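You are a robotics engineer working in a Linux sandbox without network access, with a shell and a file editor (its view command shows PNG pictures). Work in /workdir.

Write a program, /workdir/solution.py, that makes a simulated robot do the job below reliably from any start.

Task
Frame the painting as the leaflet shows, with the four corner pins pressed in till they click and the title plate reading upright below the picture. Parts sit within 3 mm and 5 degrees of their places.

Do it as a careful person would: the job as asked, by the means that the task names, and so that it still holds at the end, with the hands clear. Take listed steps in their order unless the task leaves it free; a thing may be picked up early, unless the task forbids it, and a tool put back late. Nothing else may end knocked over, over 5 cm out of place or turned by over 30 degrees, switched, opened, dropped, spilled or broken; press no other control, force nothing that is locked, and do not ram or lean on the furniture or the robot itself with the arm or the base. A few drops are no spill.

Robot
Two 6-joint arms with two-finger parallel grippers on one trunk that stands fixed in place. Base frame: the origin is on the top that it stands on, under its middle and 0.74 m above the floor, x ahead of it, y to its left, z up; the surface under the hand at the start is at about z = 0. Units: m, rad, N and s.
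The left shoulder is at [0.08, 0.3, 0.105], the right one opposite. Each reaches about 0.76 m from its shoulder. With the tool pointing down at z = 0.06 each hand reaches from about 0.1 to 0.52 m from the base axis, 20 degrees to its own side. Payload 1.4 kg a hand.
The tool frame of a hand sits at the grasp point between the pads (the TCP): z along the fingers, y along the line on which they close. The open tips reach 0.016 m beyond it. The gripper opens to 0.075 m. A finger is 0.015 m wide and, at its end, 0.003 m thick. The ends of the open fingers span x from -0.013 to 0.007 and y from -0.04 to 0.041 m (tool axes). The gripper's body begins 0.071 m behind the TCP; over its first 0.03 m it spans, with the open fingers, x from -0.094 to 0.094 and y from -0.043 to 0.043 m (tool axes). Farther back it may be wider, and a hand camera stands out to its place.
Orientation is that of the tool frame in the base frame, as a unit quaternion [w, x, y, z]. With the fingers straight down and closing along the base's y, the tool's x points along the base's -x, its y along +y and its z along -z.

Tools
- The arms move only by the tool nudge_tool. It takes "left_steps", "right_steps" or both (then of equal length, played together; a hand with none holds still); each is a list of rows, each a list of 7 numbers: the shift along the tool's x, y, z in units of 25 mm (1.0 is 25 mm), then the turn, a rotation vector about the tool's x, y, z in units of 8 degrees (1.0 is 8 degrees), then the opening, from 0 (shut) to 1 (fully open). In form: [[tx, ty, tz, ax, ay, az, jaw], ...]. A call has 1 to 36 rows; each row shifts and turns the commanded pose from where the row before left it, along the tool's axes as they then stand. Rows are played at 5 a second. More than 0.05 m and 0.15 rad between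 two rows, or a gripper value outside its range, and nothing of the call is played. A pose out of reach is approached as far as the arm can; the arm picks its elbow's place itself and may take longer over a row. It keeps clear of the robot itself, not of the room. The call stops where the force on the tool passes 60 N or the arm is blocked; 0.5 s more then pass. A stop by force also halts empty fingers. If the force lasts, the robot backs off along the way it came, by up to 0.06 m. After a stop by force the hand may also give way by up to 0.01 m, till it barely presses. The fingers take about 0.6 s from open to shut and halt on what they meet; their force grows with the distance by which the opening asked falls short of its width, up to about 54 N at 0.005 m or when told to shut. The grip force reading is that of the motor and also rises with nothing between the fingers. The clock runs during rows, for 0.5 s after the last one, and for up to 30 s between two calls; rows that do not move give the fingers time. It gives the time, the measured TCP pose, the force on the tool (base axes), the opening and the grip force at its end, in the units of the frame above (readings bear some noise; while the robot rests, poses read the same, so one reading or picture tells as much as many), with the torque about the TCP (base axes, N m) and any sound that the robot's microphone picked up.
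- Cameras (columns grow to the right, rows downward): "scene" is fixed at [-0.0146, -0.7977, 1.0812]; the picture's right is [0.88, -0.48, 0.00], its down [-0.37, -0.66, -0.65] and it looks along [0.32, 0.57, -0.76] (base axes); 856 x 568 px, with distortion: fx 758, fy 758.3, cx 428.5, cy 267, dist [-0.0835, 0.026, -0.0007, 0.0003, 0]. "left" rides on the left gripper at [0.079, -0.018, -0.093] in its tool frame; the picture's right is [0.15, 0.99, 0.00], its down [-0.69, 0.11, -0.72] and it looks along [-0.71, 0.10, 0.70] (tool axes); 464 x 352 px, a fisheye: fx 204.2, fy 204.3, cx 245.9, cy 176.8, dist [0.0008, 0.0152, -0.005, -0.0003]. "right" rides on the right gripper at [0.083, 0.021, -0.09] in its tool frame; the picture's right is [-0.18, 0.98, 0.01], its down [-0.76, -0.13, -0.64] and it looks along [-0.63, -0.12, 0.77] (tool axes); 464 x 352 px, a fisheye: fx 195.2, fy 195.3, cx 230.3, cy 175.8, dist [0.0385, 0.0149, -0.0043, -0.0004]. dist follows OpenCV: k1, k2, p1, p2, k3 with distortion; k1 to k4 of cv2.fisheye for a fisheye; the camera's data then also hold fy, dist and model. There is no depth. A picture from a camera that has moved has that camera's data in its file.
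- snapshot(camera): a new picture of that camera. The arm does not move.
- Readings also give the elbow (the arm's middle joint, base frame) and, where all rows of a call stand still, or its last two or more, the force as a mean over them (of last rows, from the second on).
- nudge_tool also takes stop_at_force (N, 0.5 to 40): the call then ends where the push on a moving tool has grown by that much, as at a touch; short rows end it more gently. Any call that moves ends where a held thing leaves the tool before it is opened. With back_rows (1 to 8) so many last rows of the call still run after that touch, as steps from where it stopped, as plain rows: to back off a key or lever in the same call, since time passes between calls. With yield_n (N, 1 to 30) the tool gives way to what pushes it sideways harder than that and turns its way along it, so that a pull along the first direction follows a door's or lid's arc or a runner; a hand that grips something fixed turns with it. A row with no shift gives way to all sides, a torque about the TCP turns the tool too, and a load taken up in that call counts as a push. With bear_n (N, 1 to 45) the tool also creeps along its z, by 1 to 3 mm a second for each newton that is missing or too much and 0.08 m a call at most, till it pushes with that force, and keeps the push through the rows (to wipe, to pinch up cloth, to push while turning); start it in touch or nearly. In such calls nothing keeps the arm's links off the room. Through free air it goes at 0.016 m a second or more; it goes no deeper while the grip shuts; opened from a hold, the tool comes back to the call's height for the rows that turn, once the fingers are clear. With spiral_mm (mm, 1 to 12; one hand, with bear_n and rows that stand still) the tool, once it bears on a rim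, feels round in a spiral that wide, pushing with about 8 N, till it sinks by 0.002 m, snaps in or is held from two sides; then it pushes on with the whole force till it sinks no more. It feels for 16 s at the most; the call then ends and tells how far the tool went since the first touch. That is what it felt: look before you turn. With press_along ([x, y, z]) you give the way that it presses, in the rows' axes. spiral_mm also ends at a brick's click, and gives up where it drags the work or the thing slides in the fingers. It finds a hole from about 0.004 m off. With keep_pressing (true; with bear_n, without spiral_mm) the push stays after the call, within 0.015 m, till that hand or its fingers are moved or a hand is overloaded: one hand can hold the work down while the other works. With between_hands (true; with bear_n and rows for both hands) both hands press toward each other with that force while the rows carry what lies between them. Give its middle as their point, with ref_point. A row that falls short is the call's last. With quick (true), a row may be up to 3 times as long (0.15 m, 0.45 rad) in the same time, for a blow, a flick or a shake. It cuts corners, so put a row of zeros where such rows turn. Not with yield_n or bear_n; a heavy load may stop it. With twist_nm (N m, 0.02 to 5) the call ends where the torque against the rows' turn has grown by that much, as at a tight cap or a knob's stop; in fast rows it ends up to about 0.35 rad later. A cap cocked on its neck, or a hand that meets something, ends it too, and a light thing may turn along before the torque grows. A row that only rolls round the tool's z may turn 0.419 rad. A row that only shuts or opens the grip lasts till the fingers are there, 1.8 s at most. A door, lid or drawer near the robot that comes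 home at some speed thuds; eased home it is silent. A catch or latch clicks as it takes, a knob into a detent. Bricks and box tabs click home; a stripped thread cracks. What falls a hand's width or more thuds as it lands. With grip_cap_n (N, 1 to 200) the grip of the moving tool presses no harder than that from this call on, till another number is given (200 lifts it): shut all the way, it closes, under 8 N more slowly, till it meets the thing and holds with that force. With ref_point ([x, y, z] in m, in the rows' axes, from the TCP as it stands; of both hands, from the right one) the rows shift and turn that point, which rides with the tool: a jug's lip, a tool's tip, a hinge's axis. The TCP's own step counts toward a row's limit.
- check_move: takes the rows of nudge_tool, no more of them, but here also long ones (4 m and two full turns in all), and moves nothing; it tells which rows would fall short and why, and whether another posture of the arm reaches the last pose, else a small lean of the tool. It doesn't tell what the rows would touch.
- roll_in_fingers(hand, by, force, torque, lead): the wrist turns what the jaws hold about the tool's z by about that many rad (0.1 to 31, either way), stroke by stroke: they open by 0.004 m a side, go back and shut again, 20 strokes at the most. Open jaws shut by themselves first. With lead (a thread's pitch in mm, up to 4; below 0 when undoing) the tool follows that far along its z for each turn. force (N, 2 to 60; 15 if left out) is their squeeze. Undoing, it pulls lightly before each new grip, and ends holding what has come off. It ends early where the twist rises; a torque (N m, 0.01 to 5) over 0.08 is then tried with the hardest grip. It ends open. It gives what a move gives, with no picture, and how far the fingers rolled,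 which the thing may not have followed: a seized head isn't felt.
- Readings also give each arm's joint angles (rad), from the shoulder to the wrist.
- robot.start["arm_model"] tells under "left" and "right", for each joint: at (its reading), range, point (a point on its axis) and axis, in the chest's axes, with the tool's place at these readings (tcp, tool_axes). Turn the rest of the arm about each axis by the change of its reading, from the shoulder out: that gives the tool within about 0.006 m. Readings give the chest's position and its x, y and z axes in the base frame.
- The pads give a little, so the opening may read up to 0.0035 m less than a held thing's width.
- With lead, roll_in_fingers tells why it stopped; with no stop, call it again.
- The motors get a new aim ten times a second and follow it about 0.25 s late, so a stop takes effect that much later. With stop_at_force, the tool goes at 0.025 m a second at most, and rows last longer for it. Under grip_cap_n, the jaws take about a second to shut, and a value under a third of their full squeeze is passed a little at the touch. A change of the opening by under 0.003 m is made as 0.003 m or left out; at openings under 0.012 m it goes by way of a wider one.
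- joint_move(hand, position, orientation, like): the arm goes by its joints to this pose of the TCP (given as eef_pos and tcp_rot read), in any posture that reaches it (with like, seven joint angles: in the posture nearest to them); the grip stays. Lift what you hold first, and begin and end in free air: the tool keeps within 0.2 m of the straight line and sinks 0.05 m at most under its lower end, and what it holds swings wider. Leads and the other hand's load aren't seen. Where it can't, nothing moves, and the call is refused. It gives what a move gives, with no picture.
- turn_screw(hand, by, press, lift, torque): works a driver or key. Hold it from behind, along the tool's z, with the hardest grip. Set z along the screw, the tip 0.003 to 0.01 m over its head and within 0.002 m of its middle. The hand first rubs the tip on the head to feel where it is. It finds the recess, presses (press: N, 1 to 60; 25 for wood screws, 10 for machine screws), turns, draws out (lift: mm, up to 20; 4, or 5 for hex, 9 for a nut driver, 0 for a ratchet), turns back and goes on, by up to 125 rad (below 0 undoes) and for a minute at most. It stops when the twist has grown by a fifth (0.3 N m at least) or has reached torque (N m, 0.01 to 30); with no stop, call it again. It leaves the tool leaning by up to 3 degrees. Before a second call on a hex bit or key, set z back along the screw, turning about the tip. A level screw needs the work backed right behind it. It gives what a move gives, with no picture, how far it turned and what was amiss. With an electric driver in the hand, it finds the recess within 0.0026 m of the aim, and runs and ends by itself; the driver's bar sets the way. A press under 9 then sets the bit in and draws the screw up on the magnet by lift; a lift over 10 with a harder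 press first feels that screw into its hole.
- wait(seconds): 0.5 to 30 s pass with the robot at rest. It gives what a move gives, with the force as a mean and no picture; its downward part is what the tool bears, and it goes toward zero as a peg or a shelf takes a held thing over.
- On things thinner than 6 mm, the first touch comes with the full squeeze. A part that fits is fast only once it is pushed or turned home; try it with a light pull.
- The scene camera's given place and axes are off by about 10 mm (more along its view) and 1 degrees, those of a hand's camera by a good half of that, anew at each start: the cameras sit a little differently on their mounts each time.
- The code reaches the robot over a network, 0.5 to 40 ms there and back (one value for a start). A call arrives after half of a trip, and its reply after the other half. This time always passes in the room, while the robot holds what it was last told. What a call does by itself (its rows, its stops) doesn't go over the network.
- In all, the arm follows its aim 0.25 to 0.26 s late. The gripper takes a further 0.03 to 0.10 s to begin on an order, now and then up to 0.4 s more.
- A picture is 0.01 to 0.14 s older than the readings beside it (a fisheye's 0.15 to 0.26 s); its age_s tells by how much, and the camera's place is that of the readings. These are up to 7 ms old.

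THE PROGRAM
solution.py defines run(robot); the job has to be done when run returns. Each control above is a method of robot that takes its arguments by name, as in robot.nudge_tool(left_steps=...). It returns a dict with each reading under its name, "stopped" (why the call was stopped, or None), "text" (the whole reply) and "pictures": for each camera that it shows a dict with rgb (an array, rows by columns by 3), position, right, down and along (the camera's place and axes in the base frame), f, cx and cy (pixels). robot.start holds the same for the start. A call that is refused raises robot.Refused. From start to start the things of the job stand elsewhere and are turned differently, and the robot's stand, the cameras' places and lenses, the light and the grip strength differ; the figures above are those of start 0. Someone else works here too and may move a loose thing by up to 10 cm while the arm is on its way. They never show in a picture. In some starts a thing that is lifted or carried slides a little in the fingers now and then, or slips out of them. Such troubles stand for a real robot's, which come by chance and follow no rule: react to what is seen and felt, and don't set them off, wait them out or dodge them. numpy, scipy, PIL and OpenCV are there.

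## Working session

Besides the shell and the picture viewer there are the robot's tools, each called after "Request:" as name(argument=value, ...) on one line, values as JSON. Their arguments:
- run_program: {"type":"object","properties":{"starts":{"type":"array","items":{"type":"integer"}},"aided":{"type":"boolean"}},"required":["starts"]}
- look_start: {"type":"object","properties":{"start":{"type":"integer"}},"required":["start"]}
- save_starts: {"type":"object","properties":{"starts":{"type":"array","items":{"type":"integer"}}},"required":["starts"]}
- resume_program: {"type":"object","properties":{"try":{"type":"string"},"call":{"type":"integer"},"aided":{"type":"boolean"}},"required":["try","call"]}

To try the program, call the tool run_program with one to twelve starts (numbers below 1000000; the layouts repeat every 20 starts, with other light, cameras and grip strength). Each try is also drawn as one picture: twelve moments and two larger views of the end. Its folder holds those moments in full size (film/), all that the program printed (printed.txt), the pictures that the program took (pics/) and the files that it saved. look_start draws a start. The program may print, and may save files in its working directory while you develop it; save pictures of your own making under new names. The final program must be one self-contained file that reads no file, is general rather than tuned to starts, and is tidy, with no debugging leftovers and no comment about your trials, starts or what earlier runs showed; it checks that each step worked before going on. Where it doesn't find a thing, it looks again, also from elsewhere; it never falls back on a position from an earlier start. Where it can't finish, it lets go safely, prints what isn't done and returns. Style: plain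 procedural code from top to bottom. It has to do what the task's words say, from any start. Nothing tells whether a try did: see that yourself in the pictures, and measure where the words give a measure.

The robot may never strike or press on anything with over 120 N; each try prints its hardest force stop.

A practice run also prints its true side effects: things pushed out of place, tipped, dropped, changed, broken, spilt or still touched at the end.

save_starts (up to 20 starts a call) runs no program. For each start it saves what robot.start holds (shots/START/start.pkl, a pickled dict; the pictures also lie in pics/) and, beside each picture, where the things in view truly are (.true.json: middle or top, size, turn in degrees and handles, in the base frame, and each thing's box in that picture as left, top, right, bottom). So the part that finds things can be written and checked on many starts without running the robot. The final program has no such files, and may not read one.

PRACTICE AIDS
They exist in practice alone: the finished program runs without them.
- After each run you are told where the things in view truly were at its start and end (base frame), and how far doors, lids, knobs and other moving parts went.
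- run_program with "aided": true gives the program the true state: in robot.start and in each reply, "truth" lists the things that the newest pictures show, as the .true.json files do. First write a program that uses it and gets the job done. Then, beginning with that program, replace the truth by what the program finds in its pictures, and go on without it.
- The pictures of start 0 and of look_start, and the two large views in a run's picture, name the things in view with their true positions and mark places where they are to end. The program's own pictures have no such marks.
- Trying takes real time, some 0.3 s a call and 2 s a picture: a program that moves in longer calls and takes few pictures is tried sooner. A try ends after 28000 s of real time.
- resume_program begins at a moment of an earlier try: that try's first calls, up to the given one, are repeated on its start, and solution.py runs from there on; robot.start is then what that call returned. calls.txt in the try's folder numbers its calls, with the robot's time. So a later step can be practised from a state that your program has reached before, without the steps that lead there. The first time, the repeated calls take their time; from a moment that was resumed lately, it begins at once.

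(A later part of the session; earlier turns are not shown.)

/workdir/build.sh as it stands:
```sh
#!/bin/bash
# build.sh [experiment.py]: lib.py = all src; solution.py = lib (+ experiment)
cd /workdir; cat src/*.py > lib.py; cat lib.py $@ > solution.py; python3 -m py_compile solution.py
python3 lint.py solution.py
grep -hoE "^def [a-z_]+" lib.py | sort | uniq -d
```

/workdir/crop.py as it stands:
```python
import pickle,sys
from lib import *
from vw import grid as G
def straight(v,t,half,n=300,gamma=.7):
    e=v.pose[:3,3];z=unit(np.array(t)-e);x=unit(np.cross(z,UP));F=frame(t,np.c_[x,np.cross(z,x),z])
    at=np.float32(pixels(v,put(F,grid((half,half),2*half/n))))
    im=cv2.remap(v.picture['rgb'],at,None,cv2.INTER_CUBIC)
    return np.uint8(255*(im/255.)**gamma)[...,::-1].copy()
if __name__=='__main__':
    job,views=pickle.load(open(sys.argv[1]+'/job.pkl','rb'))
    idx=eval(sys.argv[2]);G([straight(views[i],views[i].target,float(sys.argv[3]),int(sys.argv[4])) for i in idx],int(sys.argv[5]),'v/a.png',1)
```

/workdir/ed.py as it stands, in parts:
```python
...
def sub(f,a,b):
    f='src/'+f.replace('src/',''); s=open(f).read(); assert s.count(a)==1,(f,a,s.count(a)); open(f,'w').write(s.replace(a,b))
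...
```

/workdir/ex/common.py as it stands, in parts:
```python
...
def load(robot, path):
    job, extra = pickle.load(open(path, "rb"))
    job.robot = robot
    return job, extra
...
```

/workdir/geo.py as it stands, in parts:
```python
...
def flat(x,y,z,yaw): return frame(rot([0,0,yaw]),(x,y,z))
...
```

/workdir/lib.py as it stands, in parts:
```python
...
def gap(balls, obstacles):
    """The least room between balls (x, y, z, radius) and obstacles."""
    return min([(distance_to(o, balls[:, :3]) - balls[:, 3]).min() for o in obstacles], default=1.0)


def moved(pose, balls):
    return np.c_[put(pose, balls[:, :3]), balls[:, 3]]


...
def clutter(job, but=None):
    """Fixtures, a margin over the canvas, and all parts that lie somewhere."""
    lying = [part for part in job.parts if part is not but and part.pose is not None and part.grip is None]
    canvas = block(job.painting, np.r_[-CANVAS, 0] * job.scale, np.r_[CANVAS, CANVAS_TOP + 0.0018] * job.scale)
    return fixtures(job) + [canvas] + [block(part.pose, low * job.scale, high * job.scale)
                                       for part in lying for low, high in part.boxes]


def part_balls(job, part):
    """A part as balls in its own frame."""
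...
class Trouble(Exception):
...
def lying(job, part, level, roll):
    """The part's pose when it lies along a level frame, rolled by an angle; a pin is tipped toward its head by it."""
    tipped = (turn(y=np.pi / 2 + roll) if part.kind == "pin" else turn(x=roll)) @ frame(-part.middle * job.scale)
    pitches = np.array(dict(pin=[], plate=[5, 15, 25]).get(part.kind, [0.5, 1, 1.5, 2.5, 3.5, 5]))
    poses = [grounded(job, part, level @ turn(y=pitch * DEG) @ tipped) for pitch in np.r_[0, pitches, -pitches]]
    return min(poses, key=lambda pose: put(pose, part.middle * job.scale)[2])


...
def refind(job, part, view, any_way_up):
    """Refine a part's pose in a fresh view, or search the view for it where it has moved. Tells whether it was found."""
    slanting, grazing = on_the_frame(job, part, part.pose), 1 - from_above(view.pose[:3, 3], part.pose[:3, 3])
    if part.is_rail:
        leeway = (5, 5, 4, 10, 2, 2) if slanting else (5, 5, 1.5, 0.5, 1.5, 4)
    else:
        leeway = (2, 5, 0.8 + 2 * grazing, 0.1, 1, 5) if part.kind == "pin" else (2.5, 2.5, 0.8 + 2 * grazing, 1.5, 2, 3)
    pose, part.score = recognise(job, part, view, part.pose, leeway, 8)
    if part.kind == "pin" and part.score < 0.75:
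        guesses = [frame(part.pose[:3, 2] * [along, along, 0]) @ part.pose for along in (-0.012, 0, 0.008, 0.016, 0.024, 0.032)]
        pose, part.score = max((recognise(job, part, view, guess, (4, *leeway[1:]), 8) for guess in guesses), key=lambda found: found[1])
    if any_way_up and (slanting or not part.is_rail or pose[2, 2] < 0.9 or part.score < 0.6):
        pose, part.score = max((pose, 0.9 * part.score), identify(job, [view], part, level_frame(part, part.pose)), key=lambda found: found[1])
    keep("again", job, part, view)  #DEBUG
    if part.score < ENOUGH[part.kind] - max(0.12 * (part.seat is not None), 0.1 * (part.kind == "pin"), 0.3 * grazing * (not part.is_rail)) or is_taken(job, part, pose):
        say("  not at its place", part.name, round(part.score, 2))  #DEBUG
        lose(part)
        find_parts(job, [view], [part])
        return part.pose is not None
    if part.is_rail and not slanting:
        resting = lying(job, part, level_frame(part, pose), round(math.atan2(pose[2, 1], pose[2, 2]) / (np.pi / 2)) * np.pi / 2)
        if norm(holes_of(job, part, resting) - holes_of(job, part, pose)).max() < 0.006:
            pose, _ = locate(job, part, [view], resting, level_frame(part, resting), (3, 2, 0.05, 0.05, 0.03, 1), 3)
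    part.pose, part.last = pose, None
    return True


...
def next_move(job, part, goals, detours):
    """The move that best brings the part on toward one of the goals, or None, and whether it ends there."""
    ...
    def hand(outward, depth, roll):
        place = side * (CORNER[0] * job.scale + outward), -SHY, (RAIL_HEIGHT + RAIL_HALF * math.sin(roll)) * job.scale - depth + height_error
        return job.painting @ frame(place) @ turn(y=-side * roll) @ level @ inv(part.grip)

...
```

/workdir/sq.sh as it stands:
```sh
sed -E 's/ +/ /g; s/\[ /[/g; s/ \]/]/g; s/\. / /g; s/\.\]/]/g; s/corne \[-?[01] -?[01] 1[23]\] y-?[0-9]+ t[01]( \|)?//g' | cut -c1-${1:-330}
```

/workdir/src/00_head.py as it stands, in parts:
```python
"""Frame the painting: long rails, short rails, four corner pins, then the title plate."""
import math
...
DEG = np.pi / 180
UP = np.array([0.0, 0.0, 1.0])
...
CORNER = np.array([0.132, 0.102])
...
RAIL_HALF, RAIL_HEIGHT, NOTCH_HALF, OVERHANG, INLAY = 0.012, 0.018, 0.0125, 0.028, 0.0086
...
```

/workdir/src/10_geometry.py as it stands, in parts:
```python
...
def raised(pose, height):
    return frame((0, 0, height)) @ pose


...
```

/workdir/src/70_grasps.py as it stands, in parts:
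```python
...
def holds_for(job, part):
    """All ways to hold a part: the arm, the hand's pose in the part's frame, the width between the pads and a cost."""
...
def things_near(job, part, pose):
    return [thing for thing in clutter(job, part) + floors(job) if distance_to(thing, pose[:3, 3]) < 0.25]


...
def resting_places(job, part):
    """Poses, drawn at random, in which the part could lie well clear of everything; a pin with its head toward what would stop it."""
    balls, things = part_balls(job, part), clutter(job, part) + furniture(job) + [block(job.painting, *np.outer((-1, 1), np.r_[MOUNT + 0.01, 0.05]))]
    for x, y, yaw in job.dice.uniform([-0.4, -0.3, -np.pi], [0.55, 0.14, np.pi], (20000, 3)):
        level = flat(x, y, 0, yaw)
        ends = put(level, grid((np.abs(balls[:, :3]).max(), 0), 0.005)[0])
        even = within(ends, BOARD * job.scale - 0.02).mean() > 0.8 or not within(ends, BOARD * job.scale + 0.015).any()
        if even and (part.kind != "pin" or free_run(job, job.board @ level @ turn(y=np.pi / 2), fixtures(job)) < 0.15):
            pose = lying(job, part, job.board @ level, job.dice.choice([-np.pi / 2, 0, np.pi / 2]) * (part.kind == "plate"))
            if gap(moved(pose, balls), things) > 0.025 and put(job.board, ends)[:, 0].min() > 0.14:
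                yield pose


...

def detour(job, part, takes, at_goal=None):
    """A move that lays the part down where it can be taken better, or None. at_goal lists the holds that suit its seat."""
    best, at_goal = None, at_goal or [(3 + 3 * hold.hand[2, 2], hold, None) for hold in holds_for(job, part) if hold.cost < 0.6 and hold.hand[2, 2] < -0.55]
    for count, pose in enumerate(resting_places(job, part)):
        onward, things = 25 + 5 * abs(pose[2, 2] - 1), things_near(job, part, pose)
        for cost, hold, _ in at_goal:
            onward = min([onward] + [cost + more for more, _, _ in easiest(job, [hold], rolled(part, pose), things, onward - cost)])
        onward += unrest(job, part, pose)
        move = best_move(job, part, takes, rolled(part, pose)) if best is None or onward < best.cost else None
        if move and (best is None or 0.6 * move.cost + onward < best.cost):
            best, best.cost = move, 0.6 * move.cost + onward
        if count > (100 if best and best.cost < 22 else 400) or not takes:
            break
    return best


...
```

```bash
cd /workdir && awk '/MARK set_plate call 1891/,0' runs/070_start219/out.txt | grep -vE "^ *(poke|down)" | bash sq.sh 90 | sed 's/title plate//; s/not at its place/nap/' | tr '\n' ';' | cut -c1-6000; cat src/60_survey.py src/58_parts.py
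```

```text
=== MARK set_plate call 1891 t 4756.6 real 4035 cpu 1046; nap  0.36;plan  [-0.274 0.036 -0.002] None; nap  0.41; nap  0.02;plan  [-0.29 0.032 -0.002] None; nap  0.3;plan  [-0.266 0.037 -0.002] None; nap  0.49;plan  [-0.287 0.032 -0.001] None;plan  [-0.306 0.033 -0.002] None;plan  [-0.301 0.027 -0.002] None;plan  [-0.286 0.024 -0.001] None;plan  [-0.262 0.013 -0.001] None;plan  [-0.256 0.002 -0.001] None;TROUBLE the  could not be picked up;=== MARK set_plate call 2041 t 5184.5 real 4443 cpu 1170; nap  0.3;plan  [-0.245 0.032 -0.002] None;plan  [-0.24 0.046 -0.001] None;plan  [-0.228 0.044 -0] None;plan  [-0.233 0.06 -0.001] None; nap  0.47;plan  [-0.212 0.057 -0.001] None;plan  [-0.209 0.053 -0.001] None;plan  [-0.219 0.069 -0.001] None; nap  0.28;plan  [-0.235 0.087 -0.002] None; nap  0.48;plan  [-0.247 0.096 -0.001] None;TROUBLE the  could not be picked up;=== MARK set_plate call 2185 t 5604.4 real 4870 cpu 1289;plan  [-0.259 0.101 -0.002] None;plan  [-0.242 0.087 -0.001] None; nap  0.07;plan  [-0.261 0.103 -0.002] None; nap  0.25;plan  [-0.254 0.133 -0.002] None; nap  0.4;plan  [-0.293 0.122 -0.001] None; nap  0.06;plan  [-0.298 0.147 -0.001] None;plan  [-0.309 0.131 -0.001] None;plan  [-0.31 0.126 -0.001] None; nap  0.43;plan  [-0.347 0.129 -0.001] None;TROUBLE the  could not be picked up;=== MARK set_plate call 2328 t 6005.4 real 5248 cpu 1410;plan  [-0.358 0.15 0.001] (2.7, True);take  left score 0.59 [2.51 6.1 0.79] [0.04 0 -3.05] cost 2.7 [0.03 -0.15 -0.99;plan  [-0.358 0.156 -0.001] None;plan  [-0.352 0.155 -0.001] None;plan  [-0.336 0.144 -0.003] None;plan  [-0.318 0.133 -0.002] None;plan  [-0.307 0.12 -0.001] None;plan  [-0.288 0.136 -0.002] None; nap  0.23;plan  [-0.277 0.128 -0.002] None; nap  0.48;plan  [-0.291 0.096 -0.001] None; nap  0.34;plan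  [-0.318 0.082 -0.001] None;TROUBLE the  could not be picked up;=== MARK set_plate call 2478 t 6399.4 real 5648 cpu 1531; nap  0.05;plan  [-0.351 0.074 -0.001] None;plan  [-0.355 0.082 -0.002] None; nap  0.49;plan  [-0.371 0.089 -0.001] None; nap  0.16;plan  [-0.389 0.121 -0.002] None; nap  0.38;plan  [-0.407 0.118 -0.002] None; nap  0.13;plan  [-0.429 0.121 -0.002] None; nap  0.38;plan  [-0.405 0.118 -0.001] None; nap  0.37;plan  [-0.423 0.107 -0.001] None; nap  0.5;plan  [-0.424 0.081 -0.002] None; nap  0.39;plan  [-0.415 0.112 -0.001] None;TROUBLE the  could not be picked up;=== MARK set_plate call 2625 t 6821.6 real 6047 cpu 1665;plan  [-0.428 0.113 -0.001] None;plan  [-0.414 0.109 -0.002] None;plan  [-0.437 0.121 -0.002] None; nap  0.41;plan  [-0.424 0.116 -0.001] None; nap  0.43;plan  [-0.409 0.113 -0.002] None;plan  [-0.396 0.108 -0.001] None;plan  [-0.385 0.109 -0.001] None; nap  0.48;plan  [-0.385 0.079 -0.001] None;plan  [-0.392 0.08 -0.002] None;TROUBLE the  could not be picked up;=== MARK set_plate call 2764 t 7202.3 real 6374 cpu 1762;plan  [-0.386 0.082 -0.001] None; nap  0.23;plan  [-0.415 0.102 -0.001] None; nap  0.46;plan  [-0.4 0.109 -0.002] None; nap  0.07;plan  [-0.429 0.097 -0.002] None;plan  [-0.424 0.122 -0.001] None; nap  0.14;plan  [-0.443 0.111 -0.002] None;plan  [-0.454 0.101 -0.002] None; ! 2884 {'heard': 'thud'} None; nap  0.37; nap  0.43;TROUBLE the  could not be picked up;=== MARK set_plate call 2981 t 7799.4 real 6865 cpu 1857; nap  0.45;plan  [-0.131 -0.089 0.026] (8.1, True); nap  0.12;plan  [-0.127 -0.086 0.019] None;TROUBLE the  lies where no hand can get at it;=== MARK set_plate call 3096 t 8120.2 real 7057 cpu 1890;=== MARK withdraw call 3099 t 8128.2 real 7061 cpu 1890;;


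# ---------------------------------------------------------------- finding the parts

MAP_CELL = 0.003
NEAR = [(0.17, -0.14), (0.2, 0.08), (0.38, 0.1), (0.38, -0.12), (0.28, 0.0)]
FAR = [(0.1, 0.12), (0.3, 0.24), (0.52, 0.18), (0.62, -0.05), (0.6, -0.3), (0.45, -0.42), (0.15, -0.3)]
ENOUGH = dict(long=0.52, short=0.52, plate=0.55, pin=0.66)


def look_round(job, arms, patches):
    """Views from above of patches of ground, each on the arm's own side of the board."""
    views = []
    for arm in arms:
        park(job, other(job, arm))
        for x, y in patches:
            patch = put(job.board, grid((0.14, 0.14), 0.028).reshape(-1, 3) + (-arm.side * x, y, 0.0))
            covered = sum((view_quality(view, patch) for view in views), job.dice.uniform(size=len(patch)))
            view = go_and_look(job, arm, np.vstack([patch.mean(0), patch[np.argsort(covered)[:50]]]), 0.25, height=0.09)
            views += [view] if view else []
    return views


def view_quality(view, points):
    """How closely and how squarely a view shows the ground at these points."""
    clear = sample(blur(cv2.erode(view.clear, np.ones((9, 9)), borderValue=0), 2), pixels(view, points))
    return clear * (view.pose[2, 3] - points[..., 2]) / norm(points - view.pose[:3, 3]) ** 2


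def behind(view, obstacle, points):
    return hidden_by([obstacle], view.pose[:3, 3], points.reshape(-1, 3)).reshape(points.shape[:-1])


def colour_map(job, views, places):
    """The colours that the views show at places given in the painting's frame."""
    points = put(job.board, places)
    total, weights = 0.0, 0.01
    for view in views:
        weight = (view_quality(view, points) * ~behind(view, leaflet(job), points))[..., None] ** 3
        total, weights = total + weight * sample(blur(view.log, 0.7), pixels(view, points)), weights + weight
    return np.float32(total / weights)


def rail_likeness(job, colours, places):
    """Rails are warmer in colour than the table and the canvas, and darker than the board and the mount."""
    on_board, local = within(places, BOARD * job.scale + 0.002), put(inv(job.painting) @ job.board, places)
    on_painting, on_canvas = within(local, MOUNT * job.scale + 0.003), within(local, CANVAS * job.scale - 0.003)
    warm, light = warmth(colours), colours[..., 1]
    dark = (cv2.morphologyEx(light, cv2.MORPH_CLOSE, np.ones((31, 31))) - light) / 0.6 + warm / 0.3
    dark[on_painting] -= np.percentile(dark[on_painting & ~on_canvas], 40)
    return np.where(on_board & ~on_canvas, dark, (warm - np.median(warm[~on_board & (light > 2)])) / 0.2) * (light > 2)


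def sightings(job, colours, places, part, count):
    """The level frames at which a colour map most looks like the part."""
    likeness = np.tanh(np.maximum(rail_likeness(job, colours, places) if part.is_rail else brass(colours) / 0.3, 0))
    half = part.points.max(0)[:2] * job.scale
    angles = np.arange(0, 180, dict(pin=180, plate=10).get(part.kind, 3)) * DEG
    responses = []
    for angle in angles:
        over = np.abs(put(turn(z=-angle), grid([half[0] + 0.02] * 2, MAP_CELL))[..., :2]) - half
        inner, ring, ends = over.max(-1) < 0, (over.max(-1) > 0.003) & (over.max(-1) < 0.013), 1 + 3 * (over[..., 0] > -0.015)
        responses.append(cv2.filter2D(likeness, -1, inner * ends / (inner * ends).sum() - ring * ends / (ring * ends).sum()))
    best, angle = np.max(responses, axis=0), angles[np.argmax(responses, axis=0)]
    found = []
    while len(found) < count and best.max() > 0.1:
        peak = np.unravel_index(best.argmax(), best.shape)
        level = flat(*places[peak], angle[peak])
        best[within(put(inv(level), places), half * 1.2 + 0.004)] = 0
        if not is_taken(job, part, job.board @ level):
            found.append(job.board @ level)
    return found


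def grounded(job, part, pose):
    """The pose moved up or down till the part touches the table, the board, the painting or the frame. A pin rests on its head."""
    rails = [block(rail.pose, *box * job.scale) for rail in job.parts if rail.is_rail and rail.done for box in rail.boxes]
    inside = [(put(into @ pose, part.points * job.scale), half) for into, half in floors(job) + fixtures(job)[:2] + rails
              if part.kind != "pin" or within(put(into @ pose, part.middle), half[:2])]
    return raised(pose, max((half[2] - points[within(points, half[:2] - 0.002), 2]).max(initial=-1) for points, half in inside))


def lying(job, part, level, roll):
    """The part's pose when it lies along a level frame, rolled by an angle; a pin is tipped toward its head by it."""
    tipped = (turn(y=np.pi / 2 + roll) if part.kind == "pin" else turn(x=roll)) @ frame(-part.middle * job.scale)
    pitches = np.array(dict(pin=[], plate=[5, 15, 25]).get(part.kind, [0.5, 1, 1.5, 2.5, 3.5, 5]))
    poses = [grounded(job, part, level @ turn(y=pitch * DEG) @ tipped) for pitch in np.r_[0, pitches, -pitches]]
    return min(poses, key=lambda pose: put(pose, part.middle * job.scale)[2])


def on_the_frame(job, part, pose):
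    """Whether a rail at this pose would lie on the long rails, where it can come to rest at any slant."""
    return (part.kind == "short" and any(rail.done for rail in job.parts)
            and within(put(inv(job.painting), pose[:3, 3]), CORNER + OVERHANG))


def best_views(job, views, part, pose):
    """The two views that show a part best."""
    points = put(pose, part.points * job.scale)
    worth = [(view_quality(view, points) * ~behind(view, fixtures(job)[-1], points)).mean() * in_sight(view, points).mean() for view in views]
    return [views[i] for i in np.argsort(worth)[:-3:-1] if worth[i] > 0.5 * max(worth)]


def doubt_of_pin(job, pose, view):
    """What speaks against a pin at this pose: its head is not brass, or is another brass part seen at a slant."""
    eye, centre = view.pose[:3, 3], put(pose, UP * 0.006)
    head = centre + 0.0035 * np.array(list(product((-1, 0, 1), repeat=3)))
    head = head[in_sight(view, head) & ~behind(view, fixtures(job)[-1], head)]
    expected = min(0.33, 0.01 / norm(eye - centre) ** 2)
    pallor = max(0.0, expected - np.median(brass(sample(view.log, pixels(view, head))))) if len(head) else 0.0
    others = [moved(known.pose, part_balls(job, known)) for known in job.parts if known.done and not known.is_rail]
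    return 2 * pallor + sum(not unblocked(eye, centre[None], balls)[0] for balls in others)


def recognise(job, part, view, guess, leeway, rounds):
    """Find a lying part near a guess, by its outline and by what else tells it from other things. Returns its pose and score."""
    pose, score = locate(job, part, [view], guess, level_frame(part, guess), leeway, rounds)
    if part.kind == "plate":
        return with_title(job, pose, score, view)
    return pose, score if part.is_rail else score - doubt_of_pin(job, pose, view)


def identify(job, views, part, level):
    """Try the ways in which the part could lie at a level frame. Returns the best pose and its score."""
    if part.kind == "pin":
        ways, leeway = [(yaw, 0, 1.0) for yaw in range(0, 360, 45)] + [(0, 90, 0.85)], (4, 4, 1, 0.1, 1.5, 20)
    elif part.kind == "plate":
        ways, leeway = [(0, roll, 1.0 - 0.1 * (roll % 90 > 0)) for roll in (0, 54, -54, 90, -90, 180)], (4, 4, 1, 2, 3, 6)
    elif on_the_frame(job, part, level):
        ways, leeway = [(0, roll, 1.0 - abs(roll) / 900) for roll in (0, 30, -30, 90, -90, 180)], (6, 4, 4, 10, 2, 2)
    else:
        ways, leeway = [(0, roll, 1.0 if roll == 0 else 0.8) for roll in (0, 90, -90, 180)], (6, 4, 2, 1, 1, 2)
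    best = None, 0.0
    for yaw, roll, trust in ways:
        guess = lying(job, part, level @ turn(z=yaw * DEG), roll * DEG)
        fits = [recognise(job, part, view, guess, leeway, 6) for view in best_views(job, views, part, guess)]
        score = trust * np.mean([score for _, score in fits] or [0])
        if score > best[1]:
            best = fits[0][0], score
    return best


def same_place(job, part, pose, known):
    """Whether a part at this pose would mostly be where a known part is."""
    if known.done and part.kind == known.kind == "pin":
        return norm((put(pose, part.middle) - known.pose[:3, 3])[:2]) < 0.022
    mine, theirs = moved(pose, part_balls(job, part)), moved(known.pose, part_balls(job, known))
    return (cdist(mine[:, :2], theirs[:, :2]) < theirs[:, 3] + 0.004 * (part.is_rail or not known.is_rail)).any(1) @ mine[:, 3] > 0.4 * mine[:, 3].sum()


def is_taken(job, part, pose):
    """Whether another part is known to be at this place; small parts can lie on the frame."""
    others = [known for known in job.parts if known is not part and known.pose is not None]
    return any(same_place(job, part, pose, known) for known in others if part.is_rail or not (known.is_rail and known.done))


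def find_parts(job, views, parts):
    """Give those of the parts whose place is not known the best fitting places in the views."""
    places = grid((0.64, 0.49), MAP_CELL) + (0.16, -0.07, 0)
    colours = colour_map(job, views, places) if views else None
    for kinds, count in ((("long", "short"), 6), (("plate",), 3), (("pin",), 10)):
        options = []
        for kind in kinds:
            for part in [part for part in parts if part.kind == kind and part.pose is None and views][:1]:
                options += [identify(job, views, part, level) + (kind,) for level in sightings(job, colours, places, part, count)]
        for pose, score, kind in sorted(options, key=lambda option: -option[1]):
            for part in [part for part in parts if part.kind == kind and part.pose is None][:1]:
                if score > ENOUGH[kind] and not is_taken(job, part, pose):
                    part.pose, part.score = pose, score


# ---------------------------------------------------------------- the parts
# A rail's frame lies in the middle of its underside, a pin's under its head, the plate's under its block; z is up
# once the part is in place, and x runs along rails and plate.

def make_part(name, kind):
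    part = SimpleNamespace(name=name, kind=kind, pose=None, last=None, grip=None, seat=None, done=False,
                           tries=0, missed=[], creep=np.zeros(3), time=0.0, restless=False)
    if kind == "pin":
        boxes = [((-0.0085, -0.0085, 0), (0.0085, 0.0085, HEAD[-1][1])), ((-0.003, -0.003, SHAFT[-1][1]), (0.003, 0.003, 0))]
        part.solids = [turned(HEAD), turned(SHAFT)]
    elif kind == "plate":
        boxes = [(PLATE * [-1, -1, 0], PLATE), ((-PEG_PLACE - 0.002, -0.002, PEG[-1][1]), (PEG_PLACE + 0.002, 0.002, -0.005))]
        part.solids = [np.array(list(product(*zip(*boxes[0]))))] + [turned(PEG) + (x, 0, 0) for x in (-PEG_PLACE, PEG_PLACE)]
    else:
        part.span = CORNER[int(kind == "short")]
        end, lap = part.span + OVERHANG, RAIL_HEIGHT / 2 * (kind == "short")
        stretches = [(-end, -part.span - NOTCH_HALF), (NOTCH_HALF - part.span, part.span - NOTCH_HALF), (part.span + NOTCH_HALF, end)]
        boxes = [((a, -RAIL_HALF, 0), (b, RAIL_HALF, RAIL_HEIGHT)) for a, b in stretches]
        boxes.append(((-end, -RAIL_HALF, lap), (end, RAIL_HALF, lap + RAIL_HEIGHT / 2)))
    part.boxes, part.is_rail = np.array(boxes), kind not in ("pin", "plate")
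    part.points = rail_edges(kind)[:, :3] if part.is_rail else np.vstack(part.solids)
    part.middle = (part.points.min(0) + part.points.max(0)) / 2 if kind != "pin" else UP * 0.004
    return part


def turned(profile):
    """Points of a round body given by radii and heights."""
    return np.vstack([rim(UP * height, radius, count=24)[:, :3] for radius, height in profile])


@lru_cache
def rail_edges(kind):
    """A rail's edges as an outline, with the normals of the two faces that meet at each point."""
    span, side = CORNER[int(kind == "short")], np.array([0, RAIL_HALF, 0])
    half = [(span + OVERHANG, 0), (span + OVERHANG, 1), (span + NOTCH_HALF, 1), (span + NOTCH_HALF, 0.5),
            (span - NOTCH_HALF, 0.5), (span - NOTCH_HALF, 1)]
    corners = half + [(-x, z) for x, z in half[::-1]]
    if kind == "short":
        corners = [(x, 1 - z) for x, z in corners[::-1]]
    corners = np.array([(x, 0, z * RAIL_HEIGHT) for x, z in corners])
    normals = unit(np.cross(corners - np.roll(corners, -1, 0), side))
    pieces = []
    for a, b, normal, last in zip(corners, np.roll(corners, -1, 0), normals, np.roll(normals, 1, 0)):
        pieces += [(edge(a + k * side, b + k * side, UP, ANY_STEP, 0.008), normal, unit(k * side)) for k in (-1, 1)]
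        pieces.append((edge(a - side, a + side, UP, ANY_STEP, 0.004), last, normal))
    for k in (-1, 1):
        inlay = edge((0.022 - span, k * INLAY, RAIL_HEIGHT), (span - 0.022, k * INLAY, RAIL_HEIGHT), unit(side), GOLD_LINE, 0.007)
        pieces += [(inlay, UP, UP), (rim((k * span, 0, RAIL_HEIGHT / (1 + (kind != "short"))), HOLE_RADIUS), UP, UP)]
    return np.vstack([np.c_[rows, np.tile(np.r_[a, b], (len(rows), 1))] for rows, a, b in pieces])


def hidden(eye, points, boxes):
    """Which points have one of the boxes between them and the eye."""
    way = eye - points + 1e-9
    a, b = (boxes[:, None, 0] + 3e-4 - points) / way, (boxes[:, None, 1] - 3e-4 - points) / way
    return (np.maximum(a, b).min(-1).clip(max=1) > np.minimum(a, b).max(-1).clip(min=0)).any(0)


def hidden_by(obstacles, eye, points):
    return np.any([hidden(put(into, eye), put(into, points), np.array([[-half, half]])) for into, half in obstacles], axis=0)


def rail_outline(part, eye, by_colour):
    rows = rail_edges(part.kind).copy()
    first, second = (((eye - rows[:, :3]) * rows[:, k:k + 3]).sum(1) > 0 for k in (10, 13))
    rows[first & ~second, 6:9] = -rows[first & ~second, 13:16]
    rows[second & ~first, 6:9] = -rows[second & ~first, 10:13]
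    crease = first & second & (rows[:, 9] == ANY_STEP)
    rows[crease, 6:9] = rows[crease, 10:13] - rows[crease, 13:16]
    if by_colour:
        rows[first != second, 9] = WARMER
    return rows[(first | second) & ~hidden(eye, rows[:, :3], part.boxes), :10]


def silhouette(solids, eye, kind):
    """The outer edge of a group of convex bodies."""
    ahead = unit(-eye)
    right = unit(np.cross(ahead, [0.31, 0.53, 0.79]))
    axes = np.c_[right, np.cross(ahead, right)]

    def flatten(points):
        return np.float32((points - eye) @ axes / ((points - eye) @ ahead)[:, None] * norm(eye) * 1000)

    hulls = [solid[cv2.convexHull(flatten(solid), returnPoints=False).ravel()] for solid in solids]
    rows = []
    for hull in hulls:
        steps = np.roll(hull, -1, 0) - hull
        starts = np.r_[0, np.cumsum(norm(steps @ axes))]
        marks = np.arange(0.0007, starts[-1], 0.0015)
        which = np.searchsorted(starts, marks) - 1
        points = hull[which] + steps[which] * ((marks - starts[which]) / np.diff(starts)[which])[:, None]
        outer = [all(cv2.pointPolygonTest(flatten(o), point.tolist(), True) < -0.7 for o in hulls if o is not hull)
                 for point in flatten(points)]
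        rows.append(np.c_[points, unit(steps[which]), unit(np.cross(steps[which], ahead)), np.full(len(points), kind)][outer])
    return np.vstack(rows)


def outline_of(job, part, local, by_colour, pose=None):
    """A part's outline for any eye, in a frame where the part has the local pose, less what rails and holder hide at a pose."""
    rails = [rail for rail in job.parts if rail.is_rail and rail is not part and rail.pose is not None and pose is not None]

    def outline_for(eye):
        eye = put(inv(local), eye) / job.scale
        if part.is_rail:
            rows = rail_outline(part, eye, by_colour)
        else:
            rows = silhouette(part.solids, eye, LESS_GOLD if by_colour else ANY_STEP)
        for rail in rails:
            there = put(inv(rail.pose) @ pose, np.vstack([eye, rows[:, :3]]) * job.scale) / job.scale
            rows = rows[~hidden(there[0], there[1:], rail.boxes)]
        if pose is not None and not part.is_rail:
            rows = rows[~hidden_by(fixtures(job)[-1:], put(pose, eye * job.scale), put(pose, rows[:, :3] * job.scale))]
        return np.c_[put(local, rows[:, :3] * job.scale), rows[:, 3:6] @ local[:3, :3].T, rows[:, 6:9] @ local[:3, :3].T, rows[:, 9]]
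    return outline_for


def length_axis(part, pose):
    return pose[:3, 2 if part.kind == "pin" else 0]


def level_frame(part, pose):
    """A level frame at the part, with x along its length."""
    along = length_axis(part, pose)
    return flat(*put(pose, part.middle), math.atan2(along[1], along[0]))


def locate(job, part, views, guess, pivot, leeway, rounds=5):
    """Find a part near a guess. leeway gives the doubt along and about the pivot's axes, in mm and degrees.

    A rail's pivot has its x along the rail. Returns the pose and a score from 0 (nothing like it) to 1.
    """
    leeway = np.multiply(leeway, [0.001] * 3 + [DEG] * 3)
    local = inv(pivot) @ guess
    rough, exact = (outline_of(job, part, local, by_colour, guess) for by_colour in (True, False))
    start, _ = search(job.dice, views, pivot, rough, leeway, rounds)
    along = shift_by_holes(job, part, views, start @ local) if part.is_rail else None
    if along is not None:
        start, leeway[0] = frame(along) @ start, 0.0003
        pivot = pivot @ frame(((inv(pivot) @ start)[0, 3], 0, 0))
        start, _ = search(job.dice, views, start, rough, leeway / 2, 2)
    leeway = leeway if part.is_rail else leeway / 4
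    start, _ = fit(views, start, rough, leeway, (2,), pivot)
    leeway[0] = max(leeway[0], 2 * leeway[2] * part.is_rail)
    start, _ = fit(views, start, exact, leeway, (1.5, 1.5), pivot)
    return start @ local, search(job.dice, views, start, rough, leeway * 1e-3, 1)[1]
```

```bash
cd /workdir && cp -r src src_070 && cat ed.py data.py && cat > e9.py <<'E'
from ed import *
G="src/70_grasps.py"
sub(G,'job.dice.choice([-np.pi / 2, 0, np.pi / 2]) * (part.kind == "plate"))','job.dice.integers(4) * np.pi / 2 * (part.kind == "plate"))')
sub(G,'''def detour(job, part, takes, at_goal=None):''','''def turning_holds(job, plate):
    """The holds by which the plate can be laid face up or else on its edge, each with a rough cost of what is then left to do."""
    return [(rest + hold.cost, hold, None) for up, rest in ((UP, 11), ((0, 1, 0), 22), ((0, -1, 0), 22)) for hold in holds_for(job, plate)
            if hold.hand[:3, 2] @ up < -0.65 and abs(hold.hand[:3, 1] @ up) < 0.1]


def detour(job, part, takes, at_goal=None):''')
sub(G,'''    for count, pose in enumerate(resting_places(job, part)):
        onward, things = 25 + 5 * abs(pose[2, 2] - 1), things_near(job, part, pose)''','''    if part.kind == "plate":
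        at_goal = at_goal + turning_holds(job, part)
    for count, pose in enumerate(resting_places(job, part)):
        onward, things = 25 + 10 * abs(pose[2, 2] - 1), things_near(job, part, pose)''')
E
python3 e9.py && ./build.sh ex/common.py ex/full.py && cat src/84_pins.py
```

```text
import re
def sub(f,a,b):
    f='src/'+f.replace('src/',''); s=open(f).read(); assert s.count(a)==1,(f,a,s.count(a)); open(f,'w').write(s.replace(a,b))
def fun(f,name,new):
    """replace top-level function `name` (with decorators) by text (may be empty)"""
    f='src/'+f.replace('src/',''); s=open(f).read()
    m=re.search(r'^(@\w+\n)?def '+name+r'\(.*?(?=^\S|\Z)',s,re.S|re.M); assert m,(f,name)
    end=m.end(); tail='\n\n' if end<len(s) else ''
    open(f,'w').write(s[:m.start()]+(new.strip('\n')+'\n'+tail if new else '')+s[end:])
import glob
from crop import *
np.set_printoptions(precision=3,suppress=True,linewidth=200)
def fat(v):
    v.rgb=np.float32(v.picture['rgb']/getattr(v.arm,'cast',1));v.log=np.log(v.rgb+10);return v
def get(n):
    f=sorted(glob.glob(f'/workdir/runs/01[5-8]_start{n}/job.pkl'))[-1]
    job,(cv,sv,t0,t1)=pickle.load(open(f,'rb'))
    for a in job.arms: a.cast=np.ones(3)
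    job.site=job.board=job.painting
    balance_colours(job,[fat(v) for v in cv])
    return job,[fat(v) for v in sv],t0,t1
def show(job,part,v,pose,K=5,size=(300,300),centre=(0,0,0)):
    u=pixels(v,put(pose,centre));c=np.array(size)/2
    im=cv2.warpAffine(v.picture['rgb'],np.array([[K,0,c[0]-K*u[0]],[0,K,c[1]-K*u[1]]]),size,flags=cv2.INTER_CUBIC);im=np.uint8(255*(im/255)**.65)[...,::-1].copy()
    P=outline_of(job,part,pose,False)(v.pose[:3,3])[:,:3]
    for q,ok in zip(pixels(v,P),in_sight(v,P)): cv2.circle(im,np.int32(np.round((q-u)*K+c)),1,(0,255,0) if ok else (255,0,0),-1)
    return im
def K(f):
    job,(part,vs)=pickle.load(open(f,'rb')); return job,part,[fat(v) for v in vs]
def plan_crop(v,pose,half,n=160,gamma=.7):
    at=np.float32(pixels(v,put(pose,grid((half,half),2*half/n)[::-1])))
    return np.uint8(255*(cv2.remap(v.picture['rgb'],at,None,cv2.INTER_CUBIC)/255.)**gamma)[...,::-1].copy()
def mm(off):
    return f"{np.round(off[:3, 3] * 1000, 2)} {np.round(rotvec(off) / DEG, 2)}"
def fresh(part):
    q=make_part(part.name,part.kind); part.solids,part.points,part.boxes=q.solids,q.points,q.boxes
def show2(job,part,v,poses,marks,centre,K=5,size=(330,400)):
    u=pixels(v,centre);c=np.array(size)/2
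    im=cv2.warpAffine(v.picture['rgb'],np.array([[K,0,c[0]-K*u[0]],[0,K,c[1]-K*u[1]]]),size,flags=cv2.INTER_CUBIC);im=np.uint8(255*(im/255)**.65)[...,::-1].copy()
    for pose,col in zip(poses,[(0,255,0),(0,0,255)]):
        P=outline_of(job,part,pose,False)(v.pose[:3,3])[:,:3]
        for q,ok in zip(pixels(v,P),in_sight(v,P)): cv2.circle(im,np.int32(np.round((q-u)*K+c)),1,col if ok else (255,0,0),-1)
    for q in pixels(v,marks): cv2.circle(im,np.int32(np.round((q-u)*K+c)),1,(255,255,0),-1)
    return im
_K=K
def K(f):
    job,part,vs=_K(f)
    for a in job.arms: a.snags=[]
    return job,part,vs
_K2=K
def K(f):
    job,part,vs=_K2(f)
    job.site = getattr(job, "site", job.board); job.time = getattr(job, "time", 0.0)
    for p in job.parts: p.missed, p.creep, p.time = getattr(p, "missed", []), getattr(p, "creep", np.zeros(3)), getattr(p, "time", 0.0)
    return job,part,vs
_K3=K
def K(f):
    job,part,vs=_K3(f)
    for p in job.parts: p.last=getattr(p,"last",None); p.restless=getattr(p,"restless",False)
    return job,part,vs


# ---------------------------------------------------------------- pins and plate

def sockets(job, part, pose):
    """The holes that take the part's shaft or pegs when it sits at a pose, their radius, and how far those stand out."""
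    places, radius, length = ([0], HOLE_RADIUS, -SHAFT[-1][1]) if part.kind == "pin" else ([-PEG_PLACE, PEG_PLACE], PEG_HOLE, -PEG[-1][1])
    return put(pose, np.outer(places, (job.scale, 0, 0))), radius * job.scale, length * job.scale


def crosswise(eye, target, views):
    """How nearly an eye looks at a target from the side, for the view to which it stands most across."""
    ways = unit((np.array([eye] + [view.pose[:3, 3] for view in views]) - target) * [1, 1, 0.3])
    return np.abs(np.cross(ways[0], ways)[:, 2]).max()


def watch(job, arm, seat, views):
    """Place the other hand's camera to see the held part over its seat from a new side. Returns its view or None."""
    holes, _, length = sockets(job, arm.held, job.painting @ seat)
    points = [hole + UP * np.linspace(0, length * 0.6 + 0.008, 8)[:, None] for hole in holes]
    points = np.vstack([holes.mean(0)] + points + [put(job.painting, job.spots[:2 * len(holes)] * job.scale)])

    def liking(eye, target):
        return crosswise(eye, target, views) - 1.5 * abs(from_above(eye, target) - 0.5)

    return go_and_look(job, other(job, arm), points, 0.13, liking, 0.035, 2.2)


def tie_to_holes(job, arm, seat, view):
    """Correct a view's pose by the holes under the held part. Tells whether it shows any."""
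    holes, radius, _ = sockets(job, arm.held, job.painting @ seat)
    known = anchor(job, view)
    local = inv(hand_now(arm) @ arm.held.grip)
    holes = [hole for hole in holes if not hidden(put(local, view.pose[:3, 3]), put(local, rim(hole, radius)[:, :3]), arm.held.boxes[:1] * job.scale).any()]
    found = [find_hole([view], frame(hole), radius, (0.004, 0.004, 0.002)) + (hole,) for hole in holes]
    errors = [hole - place for place, seen, hole in found if seen]
    say("    view", view.arm.name, known, (np.array(errors) * 1000).round(1).tolist(), (put(inv(job.painting @ frame(seat[:3, 3])), view.pose[:3, 3]) * 100).round(), end="")  #DEBUG
    if errors:
        view.pose = frame(np.mean(errors, axis=0)) @ view.pose
    return bool(errors)


def sight(job, arm, seat):
    """Measure from two sides how the held part stands over the holes of its seat, and note that in its grip. Tells whether it was seen."""
    part, views, own = arm.held, [], look(job, arm.name)
    for attempt in range(4):
        view = watch(job, arm, seat, views) if attempt else own
        if view is not None and tie_to_holes(job, arm, seat, view):
            views.append(view)
            if crosswise(view.pose[:3, 3], hand_now(arm)[:3, 3], views) > 0.6:
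                break
    else:
        views += [own] * all(view is not own for view in views)
    guess = hand_now(arm) @ part.grip
    pivot = frame(guess[:3, 3], hand_now(arm)[:3, :3])
    pose, score = locate(job, part, views, guess, pivot, (2.5, 2, 2.5, 1, 5, 1.5), 10)
    say("  sight", round(score, 2), mm(inv(job.painting @ seat) @ pose), "change", mm(inv(pivot) @ pose @ inv(guess) @ pivot))  #DEBUG
    if score > 0.4:
        part.grip = inv(hand_now(arm)) @ pose
    keep("sight", job, part, views)  #DEBUG
    return score > 0.4


def askew(job, arm, seat):
    """How far the held part is turned from its seat, in units of what its holes put up with."""
    leeway = (3, 3, 360) if arm.held.kind == "pin" else (3, 1.5, 0.7)
    return norm(rotvec(inv(job.painting @ seat) @ hand_now(arm) @ arm.held.grip) / DEG / leeway)


def sink(job, arm, point, target, step, depth, force):
    """Lower a point of the hand onto a target, till a pin clicks or up to a depth below it or a force. Returns the depth reached.

    What holds the hand up would bend the soft wrist and drag the work aside, so each joint is braced against it.
    While the push is light, the hand also circles a little to slip off edges.
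    """
    start, lag, clicks = hand_now(arm), aimed(arm) - arm.joints, job.clicks
    lifts = np.array([put(hand_of(arm, arm.joints + turned) - start, point)[2] for turned in 1e-4 * np.eye(6)]) / 1e-4
    brace = lifts / STIFFNESS / (lifts @ (lifts / STIFFNESS))
    first = miss = target - put(start, point)
    way, held_up, growth, reached = first * [1, 1, 0], 0.0, 0.0, first[2]
    for _ in range(20):
        clicked = job.clicks > clicks
        way[2] -= step + min(0.15 * max(held_up, 0), 0.002)
        circle = [0.002 * rot(UP * angle * DEG)[:, 0] for angle in range(0, 361, 45) if growth > 0.6 * step and arm.force[2] < 12]
        braced = max(0.0, held_up + 0.5 * growth - 0.001)
        path = [joints_for(arm, frame(way + aside + braced * UP) @ start) + lag - braced * brace for aside in circle + [0]]
        cut = play(job, arm, [(aimed(arm) + path[0]) / 2] + path)["cut"]
        miss = target - put(hand_now(arm), point)
        growth = first[2] - miss[2] - way[2] - held_up
        held_up, reached = held_up + growth, max(reached, miss[2])
        way[:2] += 0.5 * miss[:2] * (arm.force[2] < 12)
        say("o" * bool(circle), (miss @ job.painting[:3, :3] * -1000).round(1), round(arm.force[2]), end="", sep="")  #DEBUG
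        if cut or clicked or reached > depth or arm.force[2] > force or norm(miss[:2]) > 0.004 + 0.0002 * arm.force[2]:
            break
    for again in range(3):
        if not again or arm.force[2] > 7:
            play(job, arm, np.linspace(aimed(arm), arm.joints + lag, 5)[1:])
    return reached


def dip(job, arm, seat):
    """Ease the held part's shaft or pegs down into their holes till they meet something. Returns how deep they got."""
    _, _, length = sockets(job, arm.held, seat)
    tip, hole = put(arm.held.grip, -UP * length), put(job.painting, seat[:3, 3])
    for step in range(14):
        miss = hole - put(hand_now(arm), tip)
        if miss[2] > -0.003 and norm(miss[:2]) < 0.0004 + 0.00004 * step:
            break
        shift(job, arm, np.r_[0.7 * miss[:2], np.clip(0.6 * (miss[2] + 0.002), -0.002, 0.002)], 0.003)
    say("  dip", step, (miss @ job.painting[:3, :3] * -1000).round(1), round(askew(job, arm, seat), 1), round(arm.force[2]), end=" ->")  #DEBUG
    depth = sink(job, arm, tip, hole, 0.002, min(length + 0.002, 0.012), arm.force[2] + (13 if arm.held.kind == "pin" else 7))
    truth(job, "", (arm.held.kind,))  #DEBUG
    return depth


def insert(job, arm, seat):
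    """Bring the held part's shaft or pegs into their holes with no force, and let go. seat is in the painting's frame."""
    part = arm.held
    _, _, length = sockets(job, part, seat)
    bring(job, arm, raised(seat, length - 0.012))
    poised = job.painting @ raised(seat, length + 0.009)
    lower(job, arm, poised @ inv(part.grip), 0.002)
    for attempt in range(10):
        still_held(arm)
        if not (sight(job, arm, seat) or sight(job, arm, seat)):
            raise Trouble(f"the {part.name} has shifted in the fingers")
        far_off = askew(job, arm, seat) > 2.5
        for _ in range(2):
            if askew(job, arm, seat) > 1:
                glide(job, arm, poised @ inv(part.grip), 0.004)
        if far_off and attempt % 2 == 0:
            continue
        depth = dip(job, arm, seat)
        if depth > 0.006:
            part.seat, part.squared = seat, hand_now(arm)[:3, 1] @ job.painting[:3, :3]
            let_go(job, arm)
            rise(job, arm)
            truth(job, "", (part.kind,))  #DEBUG
            return
        shift(job, arm, UP * (0.01 + depth), 0.004)
        steer(job, arm, part.grip[:3, 3], poised[:3, 3], 0.003, 3)
    raise Trouble(f"the {part.name} does not go into its hole")


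def press(job, part, width, force):
    """Press a part down in its seat till it clicks or up to a force.

    With a width it is gripped, across the way that it was last gripped, and set straight; else shut fingertips push on its top.
    """
    def spot():
        return frame(put(part.pose, UP * (0.0045 - 0.002 * (len(part.missed) % 3) if width else part.points[:, 2].max() + 0.003)), job.painting[:3, :3])

    hands = [turn(z=yaw * DEG) @ turn(y=lean * DEG) @ DOWN @ frame((width / 10 or 0.0035 * np.tanh(lean / 8), 0, 0))
             for yaw, lean in product(range(0, 360, 15), range(-35, 36, 5))]
    holds = [SimpleNamespace(arm=arm, hand=hand, width=width, cost=6 * norm(hand[:2, 2]) + 2 * abs(hand[:3, 1] @ part.squared))
             for arm, hand in product(job.arms, hands)]
    options = easiest(job, holds, [spot()], things_near(job, part, part.pose))
    if not options:
        raise Trouble(f"no hand can press on the {part.name}")
    arm, hand = options[0][1].arm, options[0][1].hand
    view = hover(job, arm, spot() @ hand, 0.05)
    follow_painting(job, view)
    pose, score = locate(job, part, [view], part.pose, job.painting @ raised(part.seat, -0.004), (0.4, 0.4, 3, 8, 8, 0.5), 14)
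    keep("press", job, part, view)  #DEBUG
    part.pose, part.squared = pose if score > 0.45 else part.pose, hand[:3, 1]
    hand = spot() @ hand
    set_jaw(job, arm, 2.2 * width)
    lower(job, arm, hand)
    set_jaw(job, arm, 0.0)
    say("  press", arm.name, round(score, 2), mm(inv(job.painting @ frame(part.seat[:3, 3])) @ pose), hand[:3, 2].round(2), arm.opening, end="")  #DEBUG
    if abs(arm.opening - width) < 0.004:
        aside = (job.painting @ part.seat - spot())[:3, 3] * [1, 1, 0]
        if width and norm(aside) > 0.002:
            shift(job, arm, aside, 0.0015)
        sink(job, arm, np.zeros(3), hand_now(arm)[:3, 3], 0.0035, 0.04, force)
    else:
        part.missed.append(hand)
    set_jaw(job, arm, 1.8 * width)
    rise(job, arm)
    truth(job, "", (part.kind,))  #DEBUG


def see_pin(job, part):
    """Look from two sides how a pin sits in its hole. Returns its pose in its seat's frame, or None where it is not there."""
    views = views_of_painting(job, sockets(job, part, raised(job.painting @ part.seat, 0.008))[0], 0.15)
    seat = job.painting @ part.seat
    fits = [locate(job, part, views, raised(seat, height), raised(seat, -0.004), (1.2, 1.2, 3, 5, 5, 1), 12) for height in (0, 0.006, 0.012, 0.018)]
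    part.pose, score = max(fits, key=lambda found: found[1])
    say("  seat", part.name, round(score, 2), mm(inv(seat) @ part.pose)); keep("seat", job, part, views)  #DEBUG
    return inv(seat) @ part.pose if score > 0.45 else None


def set_pin(job, sign):
    """Put a pin into a corner's hole and press it in till it clicks."""
    seat = frame(np.r_[sign * CORNER, RAIL_HEIGHT] * job.scale)
    pins = [part for part in job.parts if part.kind == "pin" and not part.done]
    if all(part.seat is None for part in pins):
        if len(pins) > 1:
            tidy_up(job)
        arm, goal = fetch(job, pins, lambda part: alike(part, raised(seat, 0.009)))
        job.clicks = 0
        insert(job, arm, raised(goal, -0.009))
    part = next(part for part in pins if part.seat is not None)
    part.pose, straight = job.painting @ raised(seat, 0.011), False
    for force in (35, 40, 47, 47, 47):
        if not job.clicks:
            press(job, part, 0.0 if straight else 2 * HEAD[0][0] * job.scale, force)
        off = frame() if job.clicks else see_pin(job, part)
        if off is None:
            lose(part)
            raise Trouble(f"a {part.name} is not in its hole")
        if job.clicks or straight and force > 40 and off[2, 3] < 0.0012:
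            part.pose, part.done = job.painting @ seat, True
            return
        straight = off[2, 3] < (0.002 if straight else 0.011) and norm(off[:2, 3]) < 0.0025
    raise Trouble(f"a {part.name} does not click in")


def set_plate(job):
    """Put the title plate upright into the bottom rail's holes and see that it sits flat."""
    seat = flat(0, -CORNER[1] * job.scale, RAIL_HEIGHT * job.scale, 0)
    part = next(part for part in job.parts if part.kind == "plate")
    if part.seat is None:
        arm, _ = fetch(job, [part], lambda part: [raised(seat, 0.001)])
        insert(job, arm, seat)
    for force in (12, 20, 35, 0):
        views = views_of_painting(job, sockets(job, part, raised(job.painting @ seat, 0.008))[0], 0.15)
        off = title_shift(job, job.painting @ seat, views)
        say("  plate", off); keep("seat", job, part, views)  #DEBUG
        if off is not None and norm(off[:2]) < 0.003:
            part.pose, part.done = job.painting @ seat @ frame(off), off[2] < 0.002
            if part.done:
                return
            if force:
                press(job, part, 0.0, force)
    part.seat = None
    raise Trouble(f"the {part.name} does not sit upright in its holes")
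```

```bash
cd /workdir && cat > t88.py <<'E'
import sys,time,re
from data import *
rng=np.random.default_rng(int(sys.argv[1]))
for d in sys.argv[2:]:
    n=re.findall(r"MARK set_pin call (\d+)",open(f"runs/{d}/out.txt").read())[-1]
    job,_=pickle.load(open(f"runs/{d}/m{n}.pkl","rb")); job.holds={}
    part=[p for p in job.parts if p.kind=="plate"][0]
    seat = flat(0, -CORNER[1] * job.scale, RAIL_HEIGHT * job.scale, 0)
    for roll in (90,-90,180,180):
        while True:
            part.pose=lying(job,part,job.board@flat(rng.uniform(-.42,-.2),rng.uniform(-.13,.12),0,rng.uniform(-3.14,3.14)),roll*DEG)
            if gap(moved(part.pose,part_balls(job,part)),clutter(job,part))>0.005: break
        out=[];t=time.time()
        for i in range(6):
            move,last=next_move(job,part,[job.painting@raised(seat,.001)],i)
            if move is None: out.append("None"); break
            out.append(f"{move.cost:.0f}:w{move.hold.width*1000:.0f}:z{move.goal[2,2]:.0f}"+"!"*last)
            if last: break
            part.pose=move.goal
        print(d[-3:],round(job.scale,3),roll,out,round(time.time()-t),flush=True)
E
(python3 t88.py 1 070_start219 070_start220 069_start215 > o1.txt &  python3 t88.py 2 069_start211 070_start216 070_start221 > o2.txt; wait); cat o1.txt o2.txt
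```

```text
Still running in the background as job /tmp/bash_jobs.1000/e40c82a856e9 (pid 4328).
```

```bash
cd /workdir && cat o1.txt o2.txt
```

```text
219 1.0 90 ['22:w8:z0', '15:w70:z1', '3:w16:z1!'] 17
219 1.0 -90 ['20:w8:z-0', '21:w8:z-0', '16:w70:z1', '5:w70:z1!'] 26
219 1.0 180 ['47:w16:z-1', '47:w16:z-1', '47:w16:z-1', '47:w16:z-1', '47:w16:z-1', '47:w16:z-1'] 202
219 1.0 180 ['47:w16:z-1', '47:w16:z-1', '47:w16:z-1', '47:w16:z-1', '47:w16:z-1', '47:w16:z-1'] 204
220 0.953 90 ['20:w67:z0', '14:w67:z1', '3:w15:z1!'] 18
220 0.953 -90 ['21:w8:z-0', '14:w67:z1', '3:w15:z1!'] 19
211 0.997 90 ['20:w70:z0', '14:w70:z1', '3:w16:z1!'] 15
211 0.997 -90 ['14:w70:z1', '3:w16:z1!'] 7
211 0.997 180 ['47:w16:z-1', '47:w16:z-1', '47:w16:z-1', '47:w16:z-1', '47:w16:z-1', '47:w16:z-1'] 180
211 0.997 180 ['47:w16:z-1', '47:w16:z-1', '47:w16:z-1', '47:w16:z-1', '47:w16:z-1', '47:w16:z-1'] 180
216 0.986 90 ['21:w69:z0', '20:w69:z0', '14:w69:z1', '3:w16:z1!'] 21
216 0.986 -90 ['16:w69:z-0', '13:w69:z1!'] 13
```

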